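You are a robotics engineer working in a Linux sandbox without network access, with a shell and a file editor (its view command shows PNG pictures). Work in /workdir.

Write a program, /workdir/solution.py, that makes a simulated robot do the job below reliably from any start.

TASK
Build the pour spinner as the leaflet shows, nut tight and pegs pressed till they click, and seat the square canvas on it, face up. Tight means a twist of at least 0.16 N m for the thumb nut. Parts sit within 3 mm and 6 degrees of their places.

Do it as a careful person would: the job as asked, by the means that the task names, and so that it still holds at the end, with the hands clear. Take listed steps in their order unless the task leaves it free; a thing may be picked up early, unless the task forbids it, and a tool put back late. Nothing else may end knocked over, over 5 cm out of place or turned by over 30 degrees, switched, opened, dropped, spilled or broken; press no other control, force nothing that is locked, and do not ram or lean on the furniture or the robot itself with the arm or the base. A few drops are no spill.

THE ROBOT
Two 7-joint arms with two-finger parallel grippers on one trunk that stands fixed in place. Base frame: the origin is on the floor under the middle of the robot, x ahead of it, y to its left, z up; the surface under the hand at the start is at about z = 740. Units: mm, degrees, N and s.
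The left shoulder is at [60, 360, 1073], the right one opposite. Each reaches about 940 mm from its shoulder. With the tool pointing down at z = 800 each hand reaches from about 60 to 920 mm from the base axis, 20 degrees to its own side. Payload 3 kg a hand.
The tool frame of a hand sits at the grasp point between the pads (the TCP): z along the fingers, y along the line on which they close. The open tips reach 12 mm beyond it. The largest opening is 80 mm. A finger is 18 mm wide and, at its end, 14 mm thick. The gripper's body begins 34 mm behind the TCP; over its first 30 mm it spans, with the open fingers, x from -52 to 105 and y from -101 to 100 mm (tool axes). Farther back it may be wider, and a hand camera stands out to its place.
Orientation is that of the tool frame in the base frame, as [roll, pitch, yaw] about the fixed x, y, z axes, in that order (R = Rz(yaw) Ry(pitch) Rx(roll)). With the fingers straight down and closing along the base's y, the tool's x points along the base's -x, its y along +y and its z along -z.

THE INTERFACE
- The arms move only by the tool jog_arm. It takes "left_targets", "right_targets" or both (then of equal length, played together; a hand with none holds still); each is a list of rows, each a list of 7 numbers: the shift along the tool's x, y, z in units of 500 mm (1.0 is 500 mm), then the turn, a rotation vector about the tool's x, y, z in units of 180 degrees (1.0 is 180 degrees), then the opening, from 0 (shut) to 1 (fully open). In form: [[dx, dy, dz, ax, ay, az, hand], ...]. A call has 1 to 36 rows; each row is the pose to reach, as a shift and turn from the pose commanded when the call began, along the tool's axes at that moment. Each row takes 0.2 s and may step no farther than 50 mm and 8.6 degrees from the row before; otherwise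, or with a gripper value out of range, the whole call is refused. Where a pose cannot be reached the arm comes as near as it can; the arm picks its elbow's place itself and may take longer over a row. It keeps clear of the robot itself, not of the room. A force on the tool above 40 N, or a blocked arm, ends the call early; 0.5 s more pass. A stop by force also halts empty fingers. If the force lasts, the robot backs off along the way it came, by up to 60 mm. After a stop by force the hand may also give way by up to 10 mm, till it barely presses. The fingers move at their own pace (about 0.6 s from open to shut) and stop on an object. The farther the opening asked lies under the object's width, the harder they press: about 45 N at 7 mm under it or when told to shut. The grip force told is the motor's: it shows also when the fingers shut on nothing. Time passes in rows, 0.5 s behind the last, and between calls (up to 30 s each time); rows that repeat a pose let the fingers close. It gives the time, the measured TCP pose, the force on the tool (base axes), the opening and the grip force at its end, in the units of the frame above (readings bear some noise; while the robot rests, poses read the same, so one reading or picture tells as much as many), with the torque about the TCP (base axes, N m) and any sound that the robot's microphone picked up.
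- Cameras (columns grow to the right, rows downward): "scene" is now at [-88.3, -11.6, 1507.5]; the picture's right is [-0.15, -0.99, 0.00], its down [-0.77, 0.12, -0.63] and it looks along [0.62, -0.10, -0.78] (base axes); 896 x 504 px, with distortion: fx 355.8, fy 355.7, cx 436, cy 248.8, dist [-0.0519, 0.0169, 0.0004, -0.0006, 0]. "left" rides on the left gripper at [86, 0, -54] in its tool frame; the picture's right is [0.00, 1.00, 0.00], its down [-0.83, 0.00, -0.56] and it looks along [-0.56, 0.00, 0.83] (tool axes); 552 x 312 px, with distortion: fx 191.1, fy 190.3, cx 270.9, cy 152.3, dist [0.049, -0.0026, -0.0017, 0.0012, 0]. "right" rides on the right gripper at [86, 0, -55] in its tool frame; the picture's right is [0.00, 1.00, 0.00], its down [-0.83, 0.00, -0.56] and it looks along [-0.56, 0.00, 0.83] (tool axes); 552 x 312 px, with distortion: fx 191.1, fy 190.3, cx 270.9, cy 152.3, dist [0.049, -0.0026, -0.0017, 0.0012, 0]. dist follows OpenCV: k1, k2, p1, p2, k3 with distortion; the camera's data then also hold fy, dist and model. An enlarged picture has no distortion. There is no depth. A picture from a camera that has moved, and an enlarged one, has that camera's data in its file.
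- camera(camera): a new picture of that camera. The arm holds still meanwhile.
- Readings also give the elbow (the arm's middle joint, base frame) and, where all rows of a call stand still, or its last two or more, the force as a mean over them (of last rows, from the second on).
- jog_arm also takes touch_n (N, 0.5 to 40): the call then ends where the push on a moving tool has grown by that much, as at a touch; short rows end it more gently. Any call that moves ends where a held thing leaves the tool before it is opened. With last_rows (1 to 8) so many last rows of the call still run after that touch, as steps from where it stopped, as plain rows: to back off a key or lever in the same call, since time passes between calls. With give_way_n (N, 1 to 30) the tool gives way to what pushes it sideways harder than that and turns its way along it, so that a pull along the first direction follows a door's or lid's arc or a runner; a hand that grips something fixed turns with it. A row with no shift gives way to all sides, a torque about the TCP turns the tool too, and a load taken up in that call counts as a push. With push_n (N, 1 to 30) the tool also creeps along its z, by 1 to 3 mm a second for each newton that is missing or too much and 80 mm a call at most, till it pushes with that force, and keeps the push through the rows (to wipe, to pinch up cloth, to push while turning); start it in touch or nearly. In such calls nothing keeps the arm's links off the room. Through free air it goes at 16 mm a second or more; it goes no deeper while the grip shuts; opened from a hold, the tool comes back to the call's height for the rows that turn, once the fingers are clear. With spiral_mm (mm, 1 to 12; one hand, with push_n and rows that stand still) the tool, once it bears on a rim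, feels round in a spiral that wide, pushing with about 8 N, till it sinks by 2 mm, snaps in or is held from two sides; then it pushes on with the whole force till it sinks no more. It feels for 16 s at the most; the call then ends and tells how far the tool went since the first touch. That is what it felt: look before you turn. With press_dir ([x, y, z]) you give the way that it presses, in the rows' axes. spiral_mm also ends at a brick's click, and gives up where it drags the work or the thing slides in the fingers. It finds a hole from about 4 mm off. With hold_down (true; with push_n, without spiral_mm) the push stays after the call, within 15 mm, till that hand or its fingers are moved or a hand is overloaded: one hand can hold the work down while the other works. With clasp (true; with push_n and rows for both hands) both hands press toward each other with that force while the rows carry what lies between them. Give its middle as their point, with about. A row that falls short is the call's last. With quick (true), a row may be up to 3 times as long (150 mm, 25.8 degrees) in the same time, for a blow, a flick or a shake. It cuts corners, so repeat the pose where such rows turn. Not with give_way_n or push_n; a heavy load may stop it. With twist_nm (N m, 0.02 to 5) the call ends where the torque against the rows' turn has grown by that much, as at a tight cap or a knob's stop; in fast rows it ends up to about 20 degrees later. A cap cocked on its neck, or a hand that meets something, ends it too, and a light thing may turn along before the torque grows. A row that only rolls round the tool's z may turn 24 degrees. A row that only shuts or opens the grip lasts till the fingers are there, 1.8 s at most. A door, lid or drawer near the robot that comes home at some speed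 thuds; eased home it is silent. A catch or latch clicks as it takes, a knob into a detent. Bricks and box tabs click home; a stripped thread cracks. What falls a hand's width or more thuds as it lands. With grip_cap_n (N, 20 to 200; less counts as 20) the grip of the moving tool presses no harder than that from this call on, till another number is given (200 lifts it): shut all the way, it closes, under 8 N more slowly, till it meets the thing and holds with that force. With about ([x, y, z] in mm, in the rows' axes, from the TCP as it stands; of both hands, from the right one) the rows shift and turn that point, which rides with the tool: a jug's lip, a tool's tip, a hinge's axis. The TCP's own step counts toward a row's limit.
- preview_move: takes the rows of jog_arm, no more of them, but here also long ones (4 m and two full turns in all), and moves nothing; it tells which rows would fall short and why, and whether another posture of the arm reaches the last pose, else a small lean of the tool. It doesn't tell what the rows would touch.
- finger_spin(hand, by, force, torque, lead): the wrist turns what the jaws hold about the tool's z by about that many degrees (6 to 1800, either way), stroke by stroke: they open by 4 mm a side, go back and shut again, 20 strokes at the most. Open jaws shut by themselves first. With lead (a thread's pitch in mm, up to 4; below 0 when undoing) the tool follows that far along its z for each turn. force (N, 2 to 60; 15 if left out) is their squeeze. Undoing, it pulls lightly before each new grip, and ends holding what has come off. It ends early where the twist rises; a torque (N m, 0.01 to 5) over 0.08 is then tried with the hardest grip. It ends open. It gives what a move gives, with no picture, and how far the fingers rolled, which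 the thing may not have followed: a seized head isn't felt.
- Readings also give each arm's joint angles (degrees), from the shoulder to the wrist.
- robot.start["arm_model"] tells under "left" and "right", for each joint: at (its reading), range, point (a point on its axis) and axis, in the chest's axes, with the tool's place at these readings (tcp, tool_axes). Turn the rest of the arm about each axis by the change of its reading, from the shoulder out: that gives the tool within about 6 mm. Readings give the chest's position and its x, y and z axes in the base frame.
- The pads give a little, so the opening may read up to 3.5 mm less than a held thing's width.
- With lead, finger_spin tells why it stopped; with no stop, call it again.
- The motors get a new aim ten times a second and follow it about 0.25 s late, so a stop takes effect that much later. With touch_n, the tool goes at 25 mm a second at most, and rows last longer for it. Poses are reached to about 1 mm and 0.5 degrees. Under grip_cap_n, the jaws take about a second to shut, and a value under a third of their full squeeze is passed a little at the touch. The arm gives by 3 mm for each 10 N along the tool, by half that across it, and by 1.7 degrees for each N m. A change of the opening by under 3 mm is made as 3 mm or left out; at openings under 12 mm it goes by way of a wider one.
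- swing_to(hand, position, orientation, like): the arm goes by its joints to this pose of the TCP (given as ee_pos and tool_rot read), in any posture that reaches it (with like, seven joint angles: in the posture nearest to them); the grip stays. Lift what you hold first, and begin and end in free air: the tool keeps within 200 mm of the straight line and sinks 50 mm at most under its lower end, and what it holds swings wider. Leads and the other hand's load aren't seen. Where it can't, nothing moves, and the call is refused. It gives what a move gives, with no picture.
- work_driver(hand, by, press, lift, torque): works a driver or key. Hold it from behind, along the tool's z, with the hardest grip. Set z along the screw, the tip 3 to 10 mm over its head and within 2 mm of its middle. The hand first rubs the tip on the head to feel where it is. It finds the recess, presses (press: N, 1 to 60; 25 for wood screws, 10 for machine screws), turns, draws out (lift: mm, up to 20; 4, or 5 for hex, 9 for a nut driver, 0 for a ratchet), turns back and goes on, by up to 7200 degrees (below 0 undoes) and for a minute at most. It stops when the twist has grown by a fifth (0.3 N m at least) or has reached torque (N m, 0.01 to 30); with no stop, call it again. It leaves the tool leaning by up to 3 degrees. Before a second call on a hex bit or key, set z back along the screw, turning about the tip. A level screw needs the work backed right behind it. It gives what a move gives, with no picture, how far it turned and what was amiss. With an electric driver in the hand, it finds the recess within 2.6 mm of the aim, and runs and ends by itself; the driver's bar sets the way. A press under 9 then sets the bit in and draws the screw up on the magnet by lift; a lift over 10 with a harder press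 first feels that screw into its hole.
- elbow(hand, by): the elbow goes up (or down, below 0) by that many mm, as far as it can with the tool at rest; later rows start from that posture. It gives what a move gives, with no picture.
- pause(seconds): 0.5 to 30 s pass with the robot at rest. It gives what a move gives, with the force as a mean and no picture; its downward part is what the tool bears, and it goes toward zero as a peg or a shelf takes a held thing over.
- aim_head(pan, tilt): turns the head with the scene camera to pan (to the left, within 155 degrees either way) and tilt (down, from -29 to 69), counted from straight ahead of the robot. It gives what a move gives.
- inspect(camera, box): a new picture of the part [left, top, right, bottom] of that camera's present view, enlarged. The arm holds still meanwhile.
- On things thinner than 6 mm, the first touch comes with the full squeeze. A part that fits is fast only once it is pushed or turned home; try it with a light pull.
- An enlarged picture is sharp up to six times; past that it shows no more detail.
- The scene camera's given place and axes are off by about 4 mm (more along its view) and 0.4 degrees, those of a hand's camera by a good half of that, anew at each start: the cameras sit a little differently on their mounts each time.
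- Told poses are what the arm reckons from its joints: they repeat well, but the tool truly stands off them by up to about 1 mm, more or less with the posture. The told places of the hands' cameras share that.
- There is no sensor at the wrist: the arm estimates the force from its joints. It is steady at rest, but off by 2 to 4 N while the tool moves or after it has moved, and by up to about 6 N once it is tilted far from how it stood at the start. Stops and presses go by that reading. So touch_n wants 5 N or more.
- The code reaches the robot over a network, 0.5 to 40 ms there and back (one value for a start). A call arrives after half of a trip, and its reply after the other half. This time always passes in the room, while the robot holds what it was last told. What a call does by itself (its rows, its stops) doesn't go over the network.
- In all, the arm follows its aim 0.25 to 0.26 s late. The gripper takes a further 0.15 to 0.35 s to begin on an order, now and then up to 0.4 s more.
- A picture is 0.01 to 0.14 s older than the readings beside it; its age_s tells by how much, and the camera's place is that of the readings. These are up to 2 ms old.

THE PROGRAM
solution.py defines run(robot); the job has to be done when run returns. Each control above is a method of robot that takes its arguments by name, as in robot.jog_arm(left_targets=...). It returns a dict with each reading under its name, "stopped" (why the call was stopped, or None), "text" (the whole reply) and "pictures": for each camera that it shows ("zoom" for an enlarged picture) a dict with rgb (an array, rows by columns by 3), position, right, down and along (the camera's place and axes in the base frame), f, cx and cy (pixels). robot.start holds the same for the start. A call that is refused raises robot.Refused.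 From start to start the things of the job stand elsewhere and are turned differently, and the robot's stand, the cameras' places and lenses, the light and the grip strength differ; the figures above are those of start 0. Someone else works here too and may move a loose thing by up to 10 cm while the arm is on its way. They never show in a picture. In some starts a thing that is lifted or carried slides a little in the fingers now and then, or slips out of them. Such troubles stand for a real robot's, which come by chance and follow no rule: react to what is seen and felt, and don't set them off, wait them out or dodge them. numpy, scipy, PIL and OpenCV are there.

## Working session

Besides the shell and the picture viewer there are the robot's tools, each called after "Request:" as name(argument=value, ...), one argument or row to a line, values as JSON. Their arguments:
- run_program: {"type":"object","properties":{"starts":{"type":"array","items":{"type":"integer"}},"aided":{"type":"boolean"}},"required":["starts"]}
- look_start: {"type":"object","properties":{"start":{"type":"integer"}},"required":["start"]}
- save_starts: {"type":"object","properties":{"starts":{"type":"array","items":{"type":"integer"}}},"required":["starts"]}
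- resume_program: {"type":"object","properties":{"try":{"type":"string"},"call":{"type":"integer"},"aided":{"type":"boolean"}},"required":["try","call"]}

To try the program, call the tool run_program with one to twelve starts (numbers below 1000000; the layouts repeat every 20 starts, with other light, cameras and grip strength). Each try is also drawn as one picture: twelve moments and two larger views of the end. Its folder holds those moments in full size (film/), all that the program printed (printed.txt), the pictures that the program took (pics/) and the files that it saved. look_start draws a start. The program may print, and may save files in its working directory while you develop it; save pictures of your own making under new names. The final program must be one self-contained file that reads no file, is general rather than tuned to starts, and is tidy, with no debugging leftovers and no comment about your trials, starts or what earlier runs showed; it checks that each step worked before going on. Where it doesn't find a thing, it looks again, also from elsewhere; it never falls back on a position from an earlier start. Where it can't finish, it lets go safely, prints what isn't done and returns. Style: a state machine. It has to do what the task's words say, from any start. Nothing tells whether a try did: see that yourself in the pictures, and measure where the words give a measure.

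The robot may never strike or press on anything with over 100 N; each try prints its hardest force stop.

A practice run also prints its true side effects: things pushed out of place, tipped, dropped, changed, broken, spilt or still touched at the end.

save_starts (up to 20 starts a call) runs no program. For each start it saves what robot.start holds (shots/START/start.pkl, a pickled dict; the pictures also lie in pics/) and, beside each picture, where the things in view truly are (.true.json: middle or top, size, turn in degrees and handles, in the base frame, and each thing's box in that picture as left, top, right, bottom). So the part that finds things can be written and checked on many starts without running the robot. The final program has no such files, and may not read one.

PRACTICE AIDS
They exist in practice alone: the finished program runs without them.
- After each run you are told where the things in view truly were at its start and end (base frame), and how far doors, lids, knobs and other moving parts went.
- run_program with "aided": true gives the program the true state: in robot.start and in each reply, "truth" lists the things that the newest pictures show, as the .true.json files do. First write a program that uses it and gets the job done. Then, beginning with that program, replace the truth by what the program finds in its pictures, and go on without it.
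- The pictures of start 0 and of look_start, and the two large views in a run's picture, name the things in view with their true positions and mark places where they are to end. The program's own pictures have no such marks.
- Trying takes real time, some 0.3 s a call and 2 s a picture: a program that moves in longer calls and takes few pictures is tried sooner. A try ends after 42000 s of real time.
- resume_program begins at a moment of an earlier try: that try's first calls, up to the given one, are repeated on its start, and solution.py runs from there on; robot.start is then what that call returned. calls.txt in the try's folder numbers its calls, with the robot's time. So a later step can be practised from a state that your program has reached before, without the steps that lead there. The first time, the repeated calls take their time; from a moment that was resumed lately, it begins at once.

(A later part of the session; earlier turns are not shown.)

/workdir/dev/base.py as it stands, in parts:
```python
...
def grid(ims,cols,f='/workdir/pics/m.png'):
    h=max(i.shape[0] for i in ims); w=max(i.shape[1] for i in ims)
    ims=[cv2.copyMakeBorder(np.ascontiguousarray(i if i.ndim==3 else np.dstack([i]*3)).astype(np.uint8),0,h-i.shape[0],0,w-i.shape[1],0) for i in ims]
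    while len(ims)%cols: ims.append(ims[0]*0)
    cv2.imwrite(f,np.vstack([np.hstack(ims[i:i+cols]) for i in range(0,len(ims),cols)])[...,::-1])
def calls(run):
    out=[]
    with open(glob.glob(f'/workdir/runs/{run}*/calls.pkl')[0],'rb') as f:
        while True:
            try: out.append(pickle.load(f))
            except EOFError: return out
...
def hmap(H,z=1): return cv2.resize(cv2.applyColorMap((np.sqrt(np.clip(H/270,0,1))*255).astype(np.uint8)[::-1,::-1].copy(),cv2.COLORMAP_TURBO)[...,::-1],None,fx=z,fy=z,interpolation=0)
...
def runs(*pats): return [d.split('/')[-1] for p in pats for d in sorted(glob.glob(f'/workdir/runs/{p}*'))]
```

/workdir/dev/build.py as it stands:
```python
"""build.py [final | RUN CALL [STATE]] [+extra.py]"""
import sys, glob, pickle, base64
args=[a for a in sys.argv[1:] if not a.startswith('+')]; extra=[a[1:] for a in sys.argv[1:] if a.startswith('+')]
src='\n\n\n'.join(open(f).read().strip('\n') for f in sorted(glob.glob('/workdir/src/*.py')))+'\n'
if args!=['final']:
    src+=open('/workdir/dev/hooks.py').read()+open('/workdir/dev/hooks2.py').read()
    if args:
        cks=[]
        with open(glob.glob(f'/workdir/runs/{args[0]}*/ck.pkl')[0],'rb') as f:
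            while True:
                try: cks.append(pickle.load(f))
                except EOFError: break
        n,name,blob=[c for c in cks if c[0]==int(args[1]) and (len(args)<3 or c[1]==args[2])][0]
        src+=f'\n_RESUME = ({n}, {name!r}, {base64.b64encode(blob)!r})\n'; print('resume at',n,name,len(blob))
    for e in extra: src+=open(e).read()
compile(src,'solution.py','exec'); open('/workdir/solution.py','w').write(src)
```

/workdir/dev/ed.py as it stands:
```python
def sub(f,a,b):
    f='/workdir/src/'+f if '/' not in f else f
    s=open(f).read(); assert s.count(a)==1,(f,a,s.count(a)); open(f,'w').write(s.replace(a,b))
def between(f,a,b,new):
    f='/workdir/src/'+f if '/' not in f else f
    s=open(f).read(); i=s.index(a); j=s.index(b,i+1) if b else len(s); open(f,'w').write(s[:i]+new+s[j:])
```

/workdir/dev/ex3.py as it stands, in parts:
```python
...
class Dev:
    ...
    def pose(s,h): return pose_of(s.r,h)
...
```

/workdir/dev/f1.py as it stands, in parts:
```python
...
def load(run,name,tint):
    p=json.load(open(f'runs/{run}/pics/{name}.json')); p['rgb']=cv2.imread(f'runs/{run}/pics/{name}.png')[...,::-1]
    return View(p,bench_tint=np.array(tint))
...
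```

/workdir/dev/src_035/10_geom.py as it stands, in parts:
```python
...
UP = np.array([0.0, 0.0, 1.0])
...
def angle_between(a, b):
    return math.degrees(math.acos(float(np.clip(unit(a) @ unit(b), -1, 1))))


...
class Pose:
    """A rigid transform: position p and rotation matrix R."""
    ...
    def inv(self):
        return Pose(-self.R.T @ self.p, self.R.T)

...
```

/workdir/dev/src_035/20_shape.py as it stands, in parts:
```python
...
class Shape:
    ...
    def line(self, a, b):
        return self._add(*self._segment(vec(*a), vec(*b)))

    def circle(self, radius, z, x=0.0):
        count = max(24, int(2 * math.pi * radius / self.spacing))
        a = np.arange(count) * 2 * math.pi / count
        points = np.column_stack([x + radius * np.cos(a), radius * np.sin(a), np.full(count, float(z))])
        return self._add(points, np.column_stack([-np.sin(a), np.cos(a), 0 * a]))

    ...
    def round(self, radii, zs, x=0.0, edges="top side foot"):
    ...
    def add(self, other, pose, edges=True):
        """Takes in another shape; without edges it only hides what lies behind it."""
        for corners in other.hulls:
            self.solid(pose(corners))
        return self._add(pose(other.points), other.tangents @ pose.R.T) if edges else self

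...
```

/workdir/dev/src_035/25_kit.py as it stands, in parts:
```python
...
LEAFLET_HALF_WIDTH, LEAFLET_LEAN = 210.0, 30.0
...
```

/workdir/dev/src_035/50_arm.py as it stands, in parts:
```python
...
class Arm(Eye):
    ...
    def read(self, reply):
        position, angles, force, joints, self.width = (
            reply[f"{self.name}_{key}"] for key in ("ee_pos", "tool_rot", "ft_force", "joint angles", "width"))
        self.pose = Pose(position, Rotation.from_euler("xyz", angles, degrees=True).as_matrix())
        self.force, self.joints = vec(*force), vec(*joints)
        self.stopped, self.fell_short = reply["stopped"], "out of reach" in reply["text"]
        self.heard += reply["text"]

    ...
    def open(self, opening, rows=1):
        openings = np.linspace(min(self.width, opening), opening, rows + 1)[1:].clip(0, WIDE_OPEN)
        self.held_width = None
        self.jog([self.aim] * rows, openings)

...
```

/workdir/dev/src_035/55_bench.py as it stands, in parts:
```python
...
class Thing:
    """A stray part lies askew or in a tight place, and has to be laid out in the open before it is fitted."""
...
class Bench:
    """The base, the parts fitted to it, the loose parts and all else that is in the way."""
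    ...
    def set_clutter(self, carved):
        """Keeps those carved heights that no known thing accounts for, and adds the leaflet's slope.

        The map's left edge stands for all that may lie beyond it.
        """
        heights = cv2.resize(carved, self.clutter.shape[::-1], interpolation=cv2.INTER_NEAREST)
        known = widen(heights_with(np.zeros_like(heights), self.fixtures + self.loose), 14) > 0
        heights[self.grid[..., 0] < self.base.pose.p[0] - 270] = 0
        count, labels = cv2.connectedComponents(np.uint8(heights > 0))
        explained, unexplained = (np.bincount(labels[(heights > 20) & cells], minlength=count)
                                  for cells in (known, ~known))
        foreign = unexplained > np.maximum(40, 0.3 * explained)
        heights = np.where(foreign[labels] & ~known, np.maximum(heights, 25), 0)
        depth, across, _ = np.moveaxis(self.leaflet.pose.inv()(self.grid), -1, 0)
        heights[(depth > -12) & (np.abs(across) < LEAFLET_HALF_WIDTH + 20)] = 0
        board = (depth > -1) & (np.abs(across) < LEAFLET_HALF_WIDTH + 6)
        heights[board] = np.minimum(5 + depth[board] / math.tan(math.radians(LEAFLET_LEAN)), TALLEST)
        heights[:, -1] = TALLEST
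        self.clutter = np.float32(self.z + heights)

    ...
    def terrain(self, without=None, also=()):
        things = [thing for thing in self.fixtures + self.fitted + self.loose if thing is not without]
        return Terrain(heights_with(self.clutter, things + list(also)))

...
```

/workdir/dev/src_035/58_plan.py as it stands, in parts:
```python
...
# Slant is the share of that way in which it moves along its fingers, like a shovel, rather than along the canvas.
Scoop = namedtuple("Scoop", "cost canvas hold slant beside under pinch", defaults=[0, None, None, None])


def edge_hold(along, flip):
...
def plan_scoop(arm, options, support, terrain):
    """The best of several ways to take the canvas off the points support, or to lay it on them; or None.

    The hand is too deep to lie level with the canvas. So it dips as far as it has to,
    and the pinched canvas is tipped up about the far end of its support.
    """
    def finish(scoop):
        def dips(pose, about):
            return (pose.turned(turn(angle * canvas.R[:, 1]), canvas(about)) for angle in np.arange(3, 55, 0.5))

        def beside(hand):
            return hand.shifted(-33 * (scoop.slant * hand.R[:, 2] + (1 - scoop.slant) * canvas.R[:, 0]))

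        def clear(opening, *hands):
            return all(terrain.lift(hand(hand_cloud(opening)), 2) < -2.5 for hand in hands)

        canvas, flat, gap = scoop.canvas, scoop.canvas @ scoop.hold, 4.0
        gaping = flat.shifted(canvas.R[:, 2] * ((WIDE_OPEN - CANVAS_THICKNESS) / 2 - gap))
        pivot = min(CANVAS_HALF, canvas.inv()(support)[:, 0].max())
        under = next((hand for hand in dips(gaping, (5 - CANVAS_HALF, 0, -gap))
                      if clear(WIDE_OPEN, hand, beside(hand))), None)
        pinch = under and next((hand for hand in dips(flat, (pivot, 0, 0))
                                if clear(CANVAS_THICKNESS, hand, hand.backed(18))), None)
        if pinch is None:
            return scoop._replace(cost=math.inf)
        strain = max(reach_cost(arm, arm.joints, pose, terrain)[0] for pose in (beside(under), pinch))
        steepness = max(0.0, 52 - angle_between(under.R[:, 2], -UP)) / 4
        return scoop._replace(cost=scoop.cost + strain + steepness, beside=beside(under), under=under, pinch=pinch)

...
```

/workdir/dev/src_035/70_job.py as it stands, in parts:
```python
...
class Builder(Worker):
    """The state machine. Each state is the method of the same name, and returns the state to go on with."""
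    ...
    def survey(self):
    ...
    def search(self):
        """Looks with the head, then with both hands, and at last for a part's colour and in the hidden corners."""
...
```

View /workdir/pics/m.png

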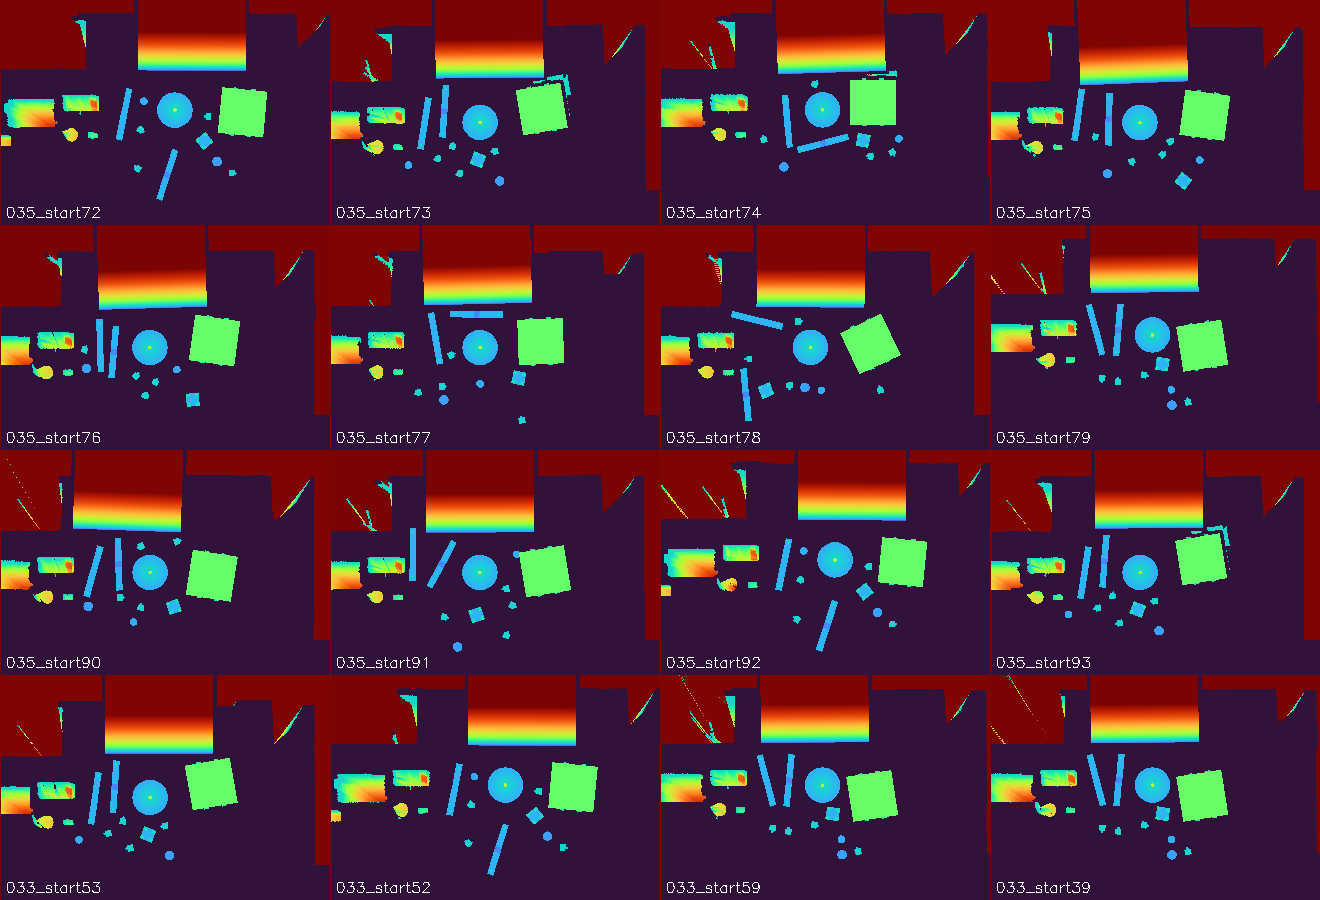

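```bash
cd /workdir && cat > dev/h2.py <<'EOF'
# h2.py RUNS : replays the surveys and keeps bench and carved heights in /tmp/carved
exec(open('/workdir/dev/base.py').read())
import os
from multiprocessing import Pool
os.makedirs('/tmp/carved',exist_ok=True)
class Replay:
    class Refused(Exception): pass
    def __init__(s,run):
        s.f=open(f'/workdir/runs/{run}/calls.pkl','rb'); s.start=pickle.load(s.f)[2]
    def __getattr__(s,name):
        def call(**kw):
            n,_,r=pickle.load(s.f)
            assert n==name,(n,name)
            return r
        return call
def one(run):
    if os.path.exists(f'/tmp/carved/{run}.pkl'): return ''
    try:
        b=Builder(Replay(run)); keep={}
        Bench.set_clutter=lambda s,c: keep.update(c=c)
        b.survey(); B=b.bench
        pickle.dump((keep['c'],[(t.kind,t.pose.p,t.pose.R) for t in [B.base,B.rest,B.leaflet]+B.loose]),open(f'/tmp/carved/{run}.pkl','wb'))
        return '' if len(B.loose)==10 else f'{run} loose {len(B.loose)}'
    except Exception as e: return f'{run} {e!r}'[:70]
with Pool(2) as p: print('\n'.join(x for x in p.map(one,runs(*sys.argv[1:]),1) if x))
EOF
time timeout 560 python3 dev/h2.py 035 033 032 030; ls /tmp/carved | wc -l
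```

```text
42
real	1m12.303s
user	2m22.580s
sys	0m0.441s
```

```bash
cd /workdir && timeout 560 python3 dev/h2.py 028 027 026 025 023 022 021 | cut -c1-60 | head -20; ls /tmp/carved | wc -l
python3 - <<'EOF'
exec(open('/workdir/dev/ed.py').read())
sub('55_bench.py','''        heights[self.grid[..., 0] < self.base.pose.p[0] - 270] = 0
''','''        depth, across, _ = np.moveaxis(self.leaflet.pose.inv()(self.grid), -1, 0)
        heights[(depth > -12) & (np.abs(across) < LEAFLET_HALF_WIDTH + 20)] = 0
        heights[self.grid[..., 0] < self.base.pose.p[0] - 270] = 0
''')
sub('55_bench.py','''        depth, across, _ = np.moveaxis(self.leaflet.pose.inv()(self.grid), -1, 0)
        heights[(depth > -12) & (np.abs(across) < LEAFLET_HALF_WIDTH + 20)] = 0
        board =''','''        board =''')
EOF
cat > dev/h3.py <<'EOF'
# h3.py : false clutter in the recorded surveys, and how near each known patch comes to counting as foreign
exec(open('/workdir/dev/base.py').read())
ims=[];R=[]
for f in sorted(glob.glob('/tmp/carved/*.pkl')):
    c,T=pickle.load(open(f,'rb')); T=[Thing(k,Pose(p,r)) for k,p,r in T]
    B=Bench(T[0].pose); B.rest,B.leaflet,B.loose=T[1],T[2],T[3:]
    seen=[]; bc=np.bincount
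    np.bincount=lambda *a,**k:(seen.append(bc(*a,**k)),seen[-1])[1]
    B.set_clutter(c); np.bincount=bc
    e,u=seen; R.append((round(float((u/np.maximum(40,.3*e))[e>10].max()),2),f[12:-4]))
    off=B.grid-B.base.pose.p; depth,across,_=np.moveaxis(B.leaflet.pose.inv()(B.grid),-1,0)
    zone=(off[...,0]<290)&(off[...,1]<285)&(off[...,1]>-470)&~((depth>-2)&(abs(across)<217))
    n=int((zone&(B.clutter>B.z+1)).sum())
    if n or R[-1][0]>0.7:
        im=hmap(B.terrain().widened[0]-B.z,0.5); cv2.putText(im,f'{f[12:-4]} {n} {R[-1][0]}',(5,im.shape[0]-8),0,0.5,(255,255,255),1); ims.append(im)
print(len(R),len(ims),sorted(R)[::-1][:16])
if ims: grid(ims[:16],4)
EOF
python3 dev/h3.py
```

```text
120
120 1 [(0.18, '030_start35'), (0.17, '033_start56'), (0.16, '033_start55'), (0.16, '028_start161'), (0.16, '027_start141'), (0.16, '025_start101'), (0.15, '035_start73'), (0.14, '035_start75'), (0.14, '030_start36'), (0.13, '021_start61'), (0.12, '035_start93'), (0.12, '035_start76'), (0.12, '023_start80'), (0.11, '035_start74'), (0.11, '026_start121'), (0.11, '026_start104')]
```

View /workdir/pics/m.png

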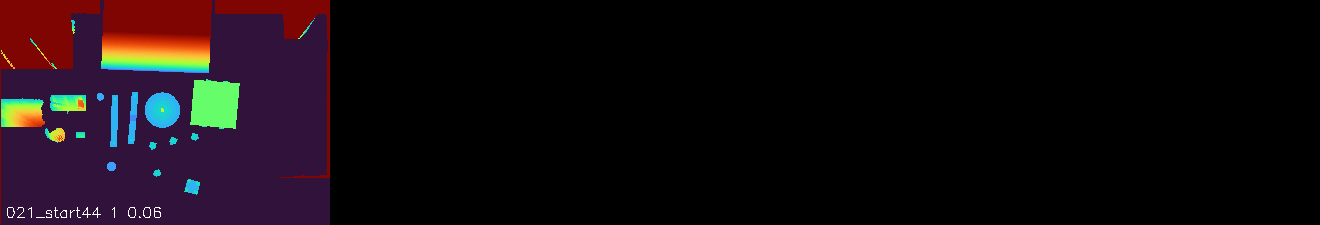

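```bash
cd /workdir && python3 - <<'EOF'
exec(open('/workdir/dev/ed.py').read())
sub('58_plan.py','''        steepness = max(0.0, 52 - angle_between(under.R[:, 2], -UP)) / 4
''','''        steepness = max(0.0, under.tilt - 128) / 4 + 3 * max(0.0, pinch.tilt - 90 - SLIDING_SLOPE)
''')
sub('58_plan.py','''defaults=[0, None, None, None])
''','''defaults=[0, None, None, None])
SLIDING_SLOPE = 24.0
''')
sub('58_plan.py','''    and the pinched canvas is tipped up about the far end of its support.
''','''    and the pinched canvas is tipped up about the far end of its support. Tipped steeply, it slides away.
''')
EOF
grep -n -A3 "def tilt" src/10_geom.py; grep -n angle_between src/*.py | cut -c1-110; python3 dev/pp.py 035 | cut -c1-250; cat dev/pq.py; sh dev/lg.sh 035_start91 305 400 150 | grep -v "==\|measure_cross"
```

```text
95:    def tilt(self):
96-        return angle_between(self.R[:, 2], UP)
97-
98-
src/10_geom.py:41:def angle_between(a, b):
src/10_geom.py:47:    return turn(unit(np.cross(a, b)) * angle_between(a, b))
src/10_geom.py:96:        return angle_between(self.R[:, 2], UP)
035_start72 70>S15/13N@61.5 69>S15/14N@60.3 70>S12/13N@61.5 72>x#337:10N@70.5(pin0.84) 70>S18/20N@60.0
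035_start73 71>S13/14N@60.7 69>S13/14N@60.5 69>S18/16N@61.1 72>x#317:11N@70.6(pin0.94) 70>S17/17N@60.5
035_start74 71>S13/13N@61.8 70>S14/18N@60.6 71>S15/20N@61.1 70>S13/12N@62.0
035_start75 70>S15/18N@61.1 69>S16/17N@60.1 70>S12/10N@61.5 69>S11/12N@61.2
035_start76 69>S14/13N@61.3 69>S18/18N@60.0 73>S11/17N@61.8 70>S19/17N@60.2
035_start77 69>S20/22N@60.1 69>S14/12N@60.5 70>S19/19N@60.8 69>S20/20N@59.6
035_start78 73>x#241:10N@71.0(pin0.94) 70>S12/13N@61.7 69>S15/14N@60.8 70>S14/12N@61.6 69>S11/14N@60.9
035_start79 70>S19/18N@60.4 72>x#234:11N@69.9(pin0.85) 73>S12/10N@60.8 69>S16/18N@61.3 70>S22/21N@59.8
035_start90 72>x#213:14N@70.2(pin0.92) 73>S20/20N@60.4 69>S16/15N@60.8 69>S12/11N@61.3 70>S16/19N@60.2
035_start91 70>S16/15N@61.1 71>S22/25N@59.9 74>x#317:12N@71.2(pin0.95) 73>x#336:12N@71.4(pin0.96) 73>x#351:12N@71.4(pin0.93) 74>x#367:12N@71.1(pin0.96) 74>x#414:11N@71.6(pin0.94) 74>x#429:11N@71.5(pin0.97) 73>x#444:10N@71.8(pin0.94) 72>S12/8N@62.1 70
035_start92 69>S18/17N@60.7 69>S16/17N@61.0 70>S16/16N@60.7 70>S16/14N@61.1
035_start93 69>S16/19N@61.0 68>S13/16N@60.2 70>S18/17N@61.2 69>S14/14N@60.6
import sys,glob,re,numpy as np
S=[];X=[]
for run in sys.argv[1:]:
  for d in sorted(glob.glob(f'/workdir/runs/{run}*')):
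    L=open(d+'/dev.txt').read().split('\n'); T={int(l.split()[0]):l for l in open(d+'/trace.txt')}
    for i,l in enumerate(L):
        m=re.match(r'\[(\d+)\] == press_home',l); lo=m and re.search(r"lower_to ([\d.]+) off",L[i-1])
        if not lo: continue
        n=int(m[1]); e=next((int(re.match(r'\[(\d+)',x)[1]) for x in L[i+1:] if '==' in x),n)
        g=lambda k:[np.array(eval(x)) for x in re.findall(r'\[([-\d., ]+)\]',T[k])[:3]]
        k=next((k for k in range(n+2,e+1) if g(k)[2][2]>9),None)
        if k: (S if any('snap' in T[j] for j in range(n,e+1)) else X).append(round(float(float(lo[1])+g(k)[0][2]-g(n)[0][2]),1))
print(len(S),sorted(S)[-14:]); print(len(X),sorted(X)[:22])
[311] refine measure_grip peg s=0.9 at [ 547.4 -101.6 839.3] d=[ 0.3 0.0 -0. ] r=[-0. 0. 0.]
[311] measure_grip True [ 0.1 0.0 13.32] rv[-178.5 23.5 0. ]
[311] refine_any measure_pin orange arm s=0.9 [610.5 -40.3 791.75] rv[ -0. -0. -135.3]
[316] home_in miss [-0.3 -0.0 -0.13]
[317] lower_to 74.3 off [-0.4 0.4 ]
[330] refine measure_grip peg s=0.9 at [ 546.3 -101.7 839.5] d=[ 0.0 -0.0 0. ] r=[-0. 0. 0.]
[330] measure_grip True [ 0.0 0.0 13.32] rv[-178.5 23.5 0. ]
[330] refine_any measure_pin orange arm s=0.9 [610.6 -39.8 791.75] rv[ -0. -0. -136.]
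[335] home_in miss [-0.0 -0.2 -0.23]
[336] lower_to 73.3 off [ 0.2 -1.13]
[348] refine measure_grip peg s=0.9 at [543.4 -99.2 839.6] d=[0.0 0. 0. ] r=[-0. 0. 0.]
[348] measure_grip True [ 0.0 -0.0 13.31] rv[-178.5 23.5 0. ]
[348] refine_any measure_pin orange arm s=0.9 [610.4 -39.5 791.75] rv[ -0. -0. -138.3]
[350] home_in miss [-0.1 -0.0 -0.14]
[351] lower_to 72.6 off [ 0.3 -0.89]
[363] refine measure_grip peg s=0.9 at [ 545.9 -100.9 839.8] d=[-0.0 0.0 0. ] r=[-0. 0. 0.]
[363] measure_grip True [ 0.0 0.0 13.31] rv[-178.5 23.5 0. ]
[363] refine_any measure_pin orange arm s=0.9 [610.8 -39.7 791.75] rv[ 0. -0. -136.]
[366] home_in miss [0.1 0.0 0.16]
[367] lower_to 74.2 off [-0.3 -0.46]
[374] TROUBLE the peg does not find its pin
[383] refine_any find_flat base s=0.4 [609.3 -41.6 739.73] rv[-0. -0. 0.]
[384] refine_any measure_spinner base s=0.4 [610.0 -41.3 739.64] rv[-0. -0. 0.]
[390] find_parts peg 0.9 [431. 99. 752.] t90 | 0.8 [402. 2. 754.] t0
[393] refine_any locate peg s=0.0 [401.7 2.2 739.75] rv[ 0. -0. 0.]
[397] find_parts peg 0.9 [431. 99. 752.] t90 | 0.8 [471. 5. 754.] t0
[400] find_parts peg 0.9 [472. 4. 754.] t0
[400] refine_any locate peg s=0.9 [471.8 4.4 739.82] rv[-0. 0. 0.]
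```

```bash
cd /workdir; sh dev/lg.sh 035_start91 405 470 150 | grep -v "==\|measure_cross"; for r in "314 320" "334 339" "349 354" "365 370" "412 417" "427 432" "442 447" "457 468"; do sh dev/tr.sh 035_start91 $r | cut -c1-120; echo; done; sed -n '/^def peg_shape/,/^def /p;/^def arm_shape/,/^def /p' src/25_kit.py
```

```text
[410] refine measure_grip peg s=0.9 at [ 549.3 -103.7 840. ] d=[-0.0 0.5 0. ] r=[-0. 0. -0.]
[410] measure_grip True [-0.4 -0.1 13.87] rv[ -46.6 -173.9 -0. ]
[410] refine_any measure_pin orange arm s=0.9 [610.9 -38.6 791.75] rv[ -0. -0. -133.1]
[413] home_in miss [ 0.0 -0.1 -0.07]
[414] lower_to 73.5 off [ 0.3 -0.53]
[426] refine measure_grip peg s=0.9 at [ 548.8 -104.7 840.1] d=[-0.0 0.1 0. ] r=[-0. 0. 0.]
[426] measure_grip True [-0.4 0.0 13.87] rv[ -46.6 -173.9 -0. ]
[426] refine_any measure_pin orange arm s=0.9 [610.0 -38.2 791.75] rv[ -0. -0. -133.5]
[428] home_in miss [ 0.0 -0.0 0.02]
[429] lower_to 73.5 off [ 0.6 -0.09]
[441] refine measure_grip peg s=0.9 at [ 551. -106.1 839.9] d=[-0.1 -0.0 0. ] r=[-0. 0. -0.]
[441] measure_grip True [-0.3 0.0 13.87] rv[ -46.6 -173.9 -0. ]
[441] refine_any measure_pin orange arm s=0.9 [610.4 -38.7 791.75] rv[ -0. -0. -131.5]
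[443] home_in miss [-0.1 -0.1 -0.28]
[444] lower_to 73.0 off [-0.5 -1.09]
[456] refine measure_grip peg s=0.9 at [ 554.9 -110. 840.2] d=[0. 0.0 0. ] r=[-0. 0. -0.]
[456] measure_grip True [-0.3 0.0 13.87] rv[ -46.6 -173.9 -0. ]
[456] refine_any measure_pin orange arm s=0.9 [610.5 -38.7 791.75] rv[ -0. -0. -128.1]
[460] home_in miss [-0.1 0.2 0.12]
[461] lower_to 71.9 off [ 0.0 -0.17]
314 683.4 jog r {n: 9} [548.3,-102.3,832.4] [-180.0,0.4,-135.1] [-1.2,0.4,0.9] 23.8 31.4 
315 685.7 jog r {n: 9} [548.1,-103.5,832.3] [-180.0,0.3,-135.1] [-1.6,-0.1,0.6] 23.8 30.6 
316 688.1 jog r {n: 9} [548.4,-102.8,832.4] [-180.0,0.3,-135.1] [-1.7,-0.1,-1.1] 23.8 30.9 
317 689.5 jog r {n: 5,touch_n: 6} [548.1,-102.4,827.4] [-180.0,0.4,-135.1] [-0.7,0.5,2.0] 23.8 30.8 | stopped in row 4 (
318 690.5 jog r {n: 2} [547.7,-104.4,825.4] [179.9,2.2,-135.2] [-0.4,0.5,3.6] 23.8 30.9 
319 691.6 jog r {n: 3} [547.7,-104.1,824.8] [179.9,2.1,-135.2] [-3.6,-2.2,8.1] 23.8 31.0 
320 692.8 jog r {n: 3} [547.9,-104.3,824.3] [179.8,2.2,-135.2] [-4.6,-2.3,11.7] 23.8 31.5 

334 714.5 jog r {n: 9} [547.1,-101.7,832.7] [179.8,0.0,-136.0] [-0.2,-0.5,1.6] 23.8 31.2 
335 716.8 jog r {n: 9} [547.6,-101.8,832.5] [179.8,0.0,-136.0] [-1.1,1.9,1.4] 23.8 31.3 
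336 718.5 jog r {n: 5,touch_n: 6} [548.0,-102.7,826.4] [179.8,0.0,-136.0] [-1.9,-0.9,2.8] 23.8 30.9 | stopped in row 5 (
337 719.5 jog r {n: 2} [547.1,-102.7,824.9] [179.7,2.0,-135.9] [-2.6,-2.1,8.5] 23.8 31.2 
338 720.6 jog r {n: 3} [546.9,-102.5,824.5] [179.7,2.0,-135.9] [-3.0,-2.4,11.8] 23.8 31.0 
339 721.6 jog r {n: 2} [547.4,-102.1,826.3] [-180.0,0.0,-135.9] [0.3,1.1,0.7] 23.8 31.0 

349 734.2 jog r {n: 2} [544.6,-98.8,838.1] [-180.0,0.1,-138.1] [0.5,0.7,-1.9] 23.8 30.9 
350 736.5 jog r {n: 9} [544.6,-98.9,832.4] [-180.0,0.1,-138.1] [-0.7,-0.2,0.8] 23.8 30.9 
351 738.2 jog r {n: 5,touch_n: 6} [545.1,-99.6,825.7] [-180.0,0.1,-138.1] [-1.8,-1.0,3.4] 23.8 31.2 | stopped in row 5 (
352 739.2 jog r {n: 2} [544.3,-99.2,824.9] [-179.7,1.9,-138.1] [-1.8,-2.0,6.9] 23.8 31.1 
353 740.4 jog r {n: 3} [544.5,-99.4,824.5] [-179.7,1.9,-138.1] [-3.6,-2.9,11.8] 23.8 31.2 
354 741.3 jog r {n: 2} [544.8,-99.1,825.2] [-179.9,0.1,-138.1] [-1.2,0.4,1.3] 23.8 30.8 

365 757.1 jog r {n: 9} [547.9,-100.7,832.2] [179.8,0.2,-135.5] [0.5,0.4,0.7] 23.8 31.2 
366 759.4 jog r {n: 9} [547.8,-101.5,832.1] [179.8,0.2,-135.5] [-0.9,-1.1,-0.7] 23.8 31.3 
367 760.8 jog r {n: 5,touch_n: 6} [548.2,-101.8,827.3] [179.8,0.2,-135.5] [1.0,-0.4,0.3] 23.8 30.7 | stopped in row 4 (r
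368 761.8 jog r {n: 2} [547.2,-102.4,825.7] [179.8,1.9,-135.5] [-0.6,-0.9,3.5] 23.8 31.0 
369 762.9 jog r {n: 3} [546.9,-102.7,824.7] [179.8,2.0,-135.5] [-1.4,-0.9,6.9] 23.8 31.1 
370 764.1 jog r {n: 3} [547.2,-102.5,824.2] [179.9,2.0,-135.6] [-4.9,-3.5,11.7] 23.8 30.8 

412 838.8 jog r {n: 9} [550.4,-104.3,832.4] [179.7,0.0,-132.9] [0.5,1.7,0.5] 23.8 31.1 
413 841.2 jog r {n: 9} [550.6,-104.1,832.9] [179.7,0.0,-132.9] [-0.2,0.4,1.5] 23.8 30.9 
414 842.8 jog r {n: 5,touch_n: 6} [550.7,-104.6,827.1] [179.7,0.0,-132.9] [1.3,0.3,1.9] 23.8 30.5 | stopped in row 5 (ri
415 843.7 jog r {n: 2} [550.0,-104.3,825.6] [179.9,1.9,-132.9] [-1.7,0.5,6.3] 23.8 30.4 
416 844.9 jog r {n: 3} [550.4,-104.7,825.2] [179.9,1.9,-132.9] [-2.1,-1.7,10.7] 23.8 30.8 
417 845.8 jog r {n: 2} [550.6,-103.1,827.0] [-180.0,-0.2,-132.9] [-1.4,-1.2,0.5] 23.8 31.2 

427 857.7 jog r {n: 2} [548.9,-103.7,839.3] [179.7,0.2,-133.4] [-0.3,-0.3,-1.0] 23.8 31.0 
428 860.0 jog r {n: 9} [548.7,-103.9,832.8] [179.7,0.2,-133.4] [1.2,0.4,-1.4] 23.8 30.3 
429 861.5 jog r {n: 5,touch_n: 6} [548.8,-103.8,827.1] [179.7,0.2,-133.4] [0.1,-0.8,1.6] 23.8 31.5 | stopped in row 5 (r
430 862.5 jog r {n: 2} [548.3,-104.2,825.6] [-179.9,2.3,-133.5] [-0.8,-0.4,6.7] 23.8 30.6 
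431 863.7 jog r {n: 3} [548.8,-104.7,825.1] [-179.8,2.3,-133.5] [-3.1,-1.8,11.0] 23.8 30.7 
432 864.6 jog r {n: 2} [548.5,-103.8,826.6] [179.9,0.2,-133.1] [0.0,0.5,0.0] 23.8 31.4 

442 876.0 jog r {n: 2} [553.0,-104.9,839.2] [-179.8,-0.1,-131.2] [-0.9,0.3,0.8] 23.8 31.0 
443 878.4 jog r {n: 9} [552.8,-105.0,833.1] [-179.9,-0.2,-131.2] [0.1,0.7,0.4] 23.8 31.2 
444 879.9 jog r {n: 5,touch_n: 6} [553.2,-105.9,826.6] [-179.8,-0.1,-131.2] [-0.7,-3.3,2.9] 23.8 30.9 | stopped in row 5
445 880.9 jog r {n: 2} [552.3,-105.5,825.9] [179.9,2.1,-131.2] [-0.8,-0.7,3.9] 23.8 30.8 
446 882.1 jog r {n: 3} [552.7,-106.2,825.4] [-179.9,2.1,-131.1] [-1.6,-5.4,10.2] 23.8 30.6 
447 883.0 jog r {n: 2} [552.9,-105.2,826.5] [-179.8,-0.1,-131.0] [0.3,0.0,-0.3] 23.8 31.2 

457 895.0 jog r {n: 2} [555.8,-109.2,838.5] [179.7,0.0,-127.5] [0.1,1.8,-0.8] 23.8 30.6 
458 897.4 jog r {n: 9} [556.4,-109.4,832.4] [179.7,0.0,-127.5] [1.1,-0.1,-0.9] 23.8 31.1 
459 899.7 jog r {n: 9} [556.2,-109.4,832.9] [179.7,0.0,-127.5] [-0.6,-0.1,0.9] 23.8 31.0 
460 902.1 jog r {n: 9} [556.1,-108.9,832.7] [179.7,0.0,-127.5] [-1.1,1.0,0.1] 23.8 30.8 
461 903.6 jog r {n: 5,touch_n: 6} [556.3,-109.3,825.5] [179.6,0.0,-127.5] [-3.0,-0.5,-1.1] 23.8 30.5 | stopped in row 5 
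462 904.6 jog r {n: 2} [555.8,-109.8,823.4] [179.9,1.7,-127.6] [-0.8,-0.5,4.9] 23.8 30.5 
463 905.8 jog r {n: 3} [555.8,-109.7,822.0] [179.9,1.7,-127.6] [-2.9,-4.0,4.6] 23.8 30.9 
464 906.9 jog r {n: 3} [555.6,-110.0,820.4] [179.9,1.7,-127.6] [-4.2,-3.7,8.2] 23.8 31.4 
465 908.0 jog r {n: 3} [556.1,-110.3,818.8] [179.9,1.7,-127.6] [-3.6,-4.7,11.6] 23.8 31.1 
466 909.2 jog r {n: 3} [556.1,-110.4,815.7] [179.9,1.7,-127.6] [-0.7,-4.0,8.5] 23.8 31.0 | heard: snap
467 910.4 jog r {n: 3} [555.9,-110.4,815.4] [-180.0,2.1,-127.6] [-2.2,-5.8,15.8] 23.8 31.1 
468 912.1 jog r {n: 6} [556.1,-108.8,825.1] [179.8,0.3,-127.7] [0.1,0.4,-2.6] 23.8 30.8 

def arm_shape(bridge):
    shape = Shape(1.5).block((-12.4, 12.4), (-12, 12), bridge)
    for side in (-1, 1):
        shape.block((12.4 * side, 104 * side), (-12, 12), (0, ARM_TOP))
    shape.spacing = 0.8
    for x in (-STUD_REACH, STUD_REACH):
        shape.round((4, 4), (ARM_TOP, 24.5), x, "top side").round((4, 2.5), (24.5, 26), x, "top")
    return shape.circle(6.6, bridge[0]).circle(6.6, bridge[1])


def peg_shape():
def peg_shape():
    shape = Shape(0.8).round((12, 12), (0, PEG_BODY)).circle(4.4, 0)
    shape.round((5, 5), (PEG_BODY, 24.2), edges="side foot")
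    return shape.round((5, 2), (24.2, 29), edges="side top")


def rest_shape():
```

```bash
cd /workdir && grep -n -B1 -A4 "lower_to" dev/hooks2.py | cut -c1-200 | head -20; cat > dev/ps.py <<'EOF'
import sys,glob,re,numpy as np,cv2,collections
D=collections.defaultdict(list)
for run in sys.argv[1:]:
  for d in sorted(glob.glob(f'/workdir/runs/{run}*')):
    try: L=open(d+'/dev.txt').read().split('\n'); T={int(l.split()[0]):l for l in open(d+'/trace.txt')}
    except Exception: continue
    seen=set()
    for i,l in enumerate(L):
        m=re.match(r'\[(\d+)\] == press_home',l); lo=m and re.search(r"lower_to ([\d.]+) off \[([^]]*)\]",L[i-1])
        if not lo or 'insert' not in L[i-3]: continue
        n=int(m[1]); e=next((int(re.match(r'\[(\d+)',x)[1]) for x in L[i+1:] if '==' in x),n)
        g=lambda k:[np.array(eval(x)) for x in re.findall(r'\[([-\d., ]+)\]',T[k])[:3]]
        pin=[x for x in L[:i] if 'refine_any measure_pin' in x][-1]
        c=np.array(re.findall(r'\[([^]]*)\]',pin)[1].split(),float)
        p,r,_=g(n); q=p-c; key=('blue' if 'blue' in pin else 'orange','far' if q[1]>0 else 'near')
        a=np.radians(r[2]+180); ex=np.array([np.cos(a),np.sin(a)]); ey=np.array([-ex[1],ex[0]])
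        off=np.array(lo[2].split(),float); off0=off+(g(n-1)[0]-p)[:2]
        ok=any('snap' in T[j] for j in range(n,e+1)) or e-n>7
        D[key].append((off@ex,off@ey,off0@ex,off0@ey,ok,key not in seen)); seen.add(key)
ims=[]
for k,v in sorted(D.items()):
    v=np.array(v,float); ok=v[:,4]>0; f=v[:,5]>0
    print(k,len(v),'miss',(~ok).sum(),'first',f.sum(),'miss',(f&~ok).sum(),'mean ok',v[ok,:4].mean(0).round(2),v[ok,:4].std(0).round(2),'mean miss',v[~ok,:4].mean(0).round(2),v[~ok,:4].std(0).round(2))
EOF
python3 dev/ps.py 025 026 027 028 030 032 033 035
```

```text
71-    _wrap_fn(Builder, 'measure_grip', lambda r, b, *a: f'{r} {fmt(b.grip)}')
72:    _wrap_fn(Builder, 'lower_to', lambda r, b, *a: f'{b.height_held():.1f} off {((b.arm.pose @ b.grip).p - b.seat.p)[:2] @ b.arm.pose.R[:2, :2]}')
73-    _wrap_fn(Arm, 'home_in', lambda r, arm, pose, point, tol: f'miss {(arm.pose(point) - pose(point)) @ pose.R}')
74-    _wrap_fn(None, 'plan_scoop', lambda r, *a: 'None' if r is None else f'slant {r.slant} cost {r.cost:.1f} yaw {r.canvas.yaw:.0f} along {r.hold.p[1]} ' + ' '.join(f'{p.p.round()} dip {90 - angle_b
75-def run(robot):
76-    _install()
('blue', 'far') 97 miss 9 first 88 miss 9 mean ok [ 0.44  1.   -0.59  1.35] [0.37 0.39 0.4  0.74] mean miss [-0.31  0.8  -0.73  1.66] [0.36 0.29 0.4  0.56]
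('blue', 'near') 89 miss 10 first 79 miss 8 mean ok [-0.76 -0.5   0.1  -0.33] [0.34 0.37 0.34 0.63] mean miss [-0.68  0.42 -0.5   1.  ] [0.33 0.39 0.33 0.75]
('orange', 'far') 100 miss 13 first 88 miss 11 mean ok [-0.66  0.54 -1.45  0.58] [0.3  0.37 0.59 0.33] mean miss [-0.52  0.39 -1.14  0.5 ] [0.2  0.57 0.45 0.38]
('orange', 'near') 117 miss 30 first 88 miss 14 mean ok [ 0.18 -0.36  0.55 -0.23] [0.39 0.4  0.63 0.32] mean miss [-0.17 -0.53  0.02 -0.03] [0.45 0.56 0.66 0.37]
```

```bash
cd /workdir && python3 - <<'EOF'
exec(open('/workdir/dev/ed.py').read())
sub('dev/ps.py','a=np.radians(r[2]+180); ex=np.array([np.cos(a),np.sin(a)]); ey=np.array([-ex[1],ex[0]])','a=np.radians(r[2]); ex=np.array([np.cos(a),np.sin(a)]); ey=np.array([ex[1],-ex[0]])')
sub('dev/ps.py','off0=off+(g(n-1)[0]-p)[:2]','off0=off+np.array([ex,ey])@(g(n-1)[0]-p)[:2]')
sub('dev/ps.py','(off@ex,off@ey,off0@ex,off0@ey,ok,key not in seen)','(*off,*off0,ok,key not in seen)')
open('dev/ps.py','a').write('''    for c in (2,0):
        im=np.full((300,300,3),255,np.uint8)
        for t in (-1,0,1): cv2.line(im,(150+t*80,0),(150+t*80,299),(200,200,200)); cv2.line(im,(0,150+t*80),(299,150+t*80),(200,200,200))
        for x in v: cv2.circle(im,(int(150+80*x[c]),int(150-80*x[c+1])),3,(0,160,0) if x[4] else (0,0,255),1 if x[4] else -1)
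        cv2.putText(im,f"{k} {'before' if c else 'touch'}",(3,12),0,.45,(0,0,0)); cv2.rectangle(im,(0,0),(299,299),0); ims.append(im)
cv2.imwrite('/workdir/pics/m.png',np.vstack([np.hstack(ims[::2]),np.hstack(ims[1::2])]))
''')
EOF
python3 dev/ps.py 025 026 027 028 030 032 033 035
```

```text
('blue', 'far') 97 miss 9 first 88 miss 9 mean ok [-1.02 -0.4   0.01 -0.05] [0.35 0.41 0.23 0.23] mean miss [-0.34 -0.78  0.08  0.08] [0.29 0.36 0.22 0.33]
('blue', 'near') 89 miss 10 first 79 miss 8 mean ok [ 0.89 -0.2   0.02 -0.03] [0.39 0.32 0.22 0.22] mean miss [ 0.19 -0.78  0.   -0.2 ] [0.4  0.33 0.34 0.44]
('orange', 'far') 100 miss 13 first 88 miss 11 mean ok [-0.85 -0.09 -0.06 -0.05] [0.34 0.33 0.24 0.21] mean miss [-0.64 -0.1  -0.02  0.01] [0.4  0.45 0.19 0.29]
('orange', 'near') 117 miss 30 first 88 miss 14 mean ok [ 0.38 -0.12  0.01  0.01] [0.37 0.42 0.29 0.2 ] mean miss [ 0.27 -0.48  0.08  0.01] [0.46 0.55 0.34 0.28]
```

View /workdir/pics/m.png

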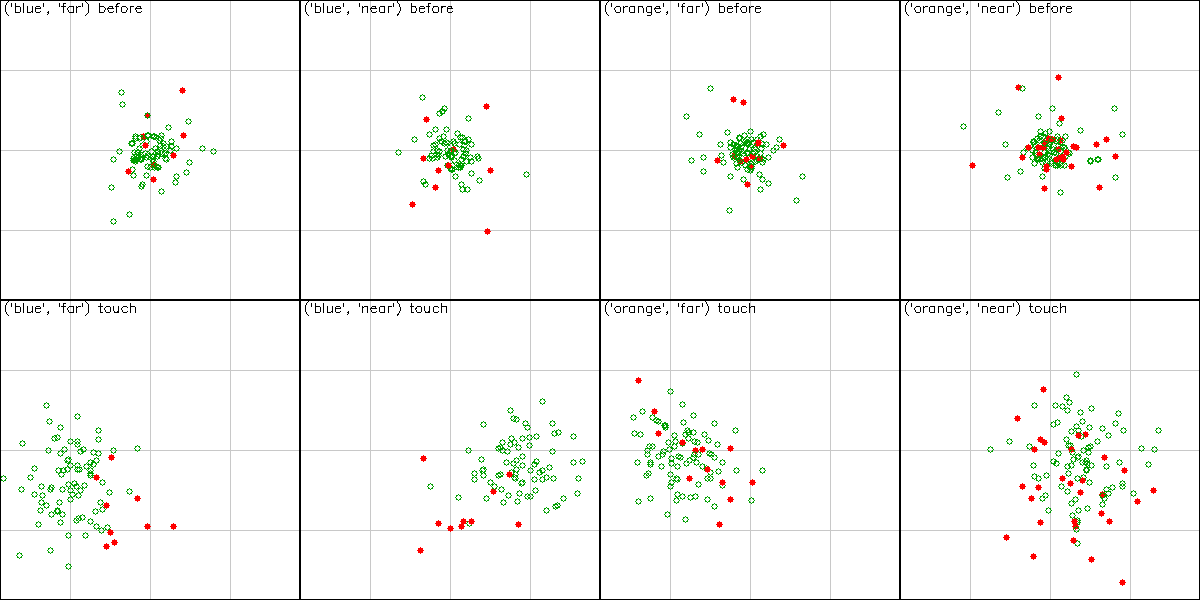

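```bash
cd /workdir && python3 dev/build.py final && python3 dev/lint.py && python3 dev/build.py && rm -rf dev/src_036 && cp -r src dev/src_036
```

```text
2403 lines
```

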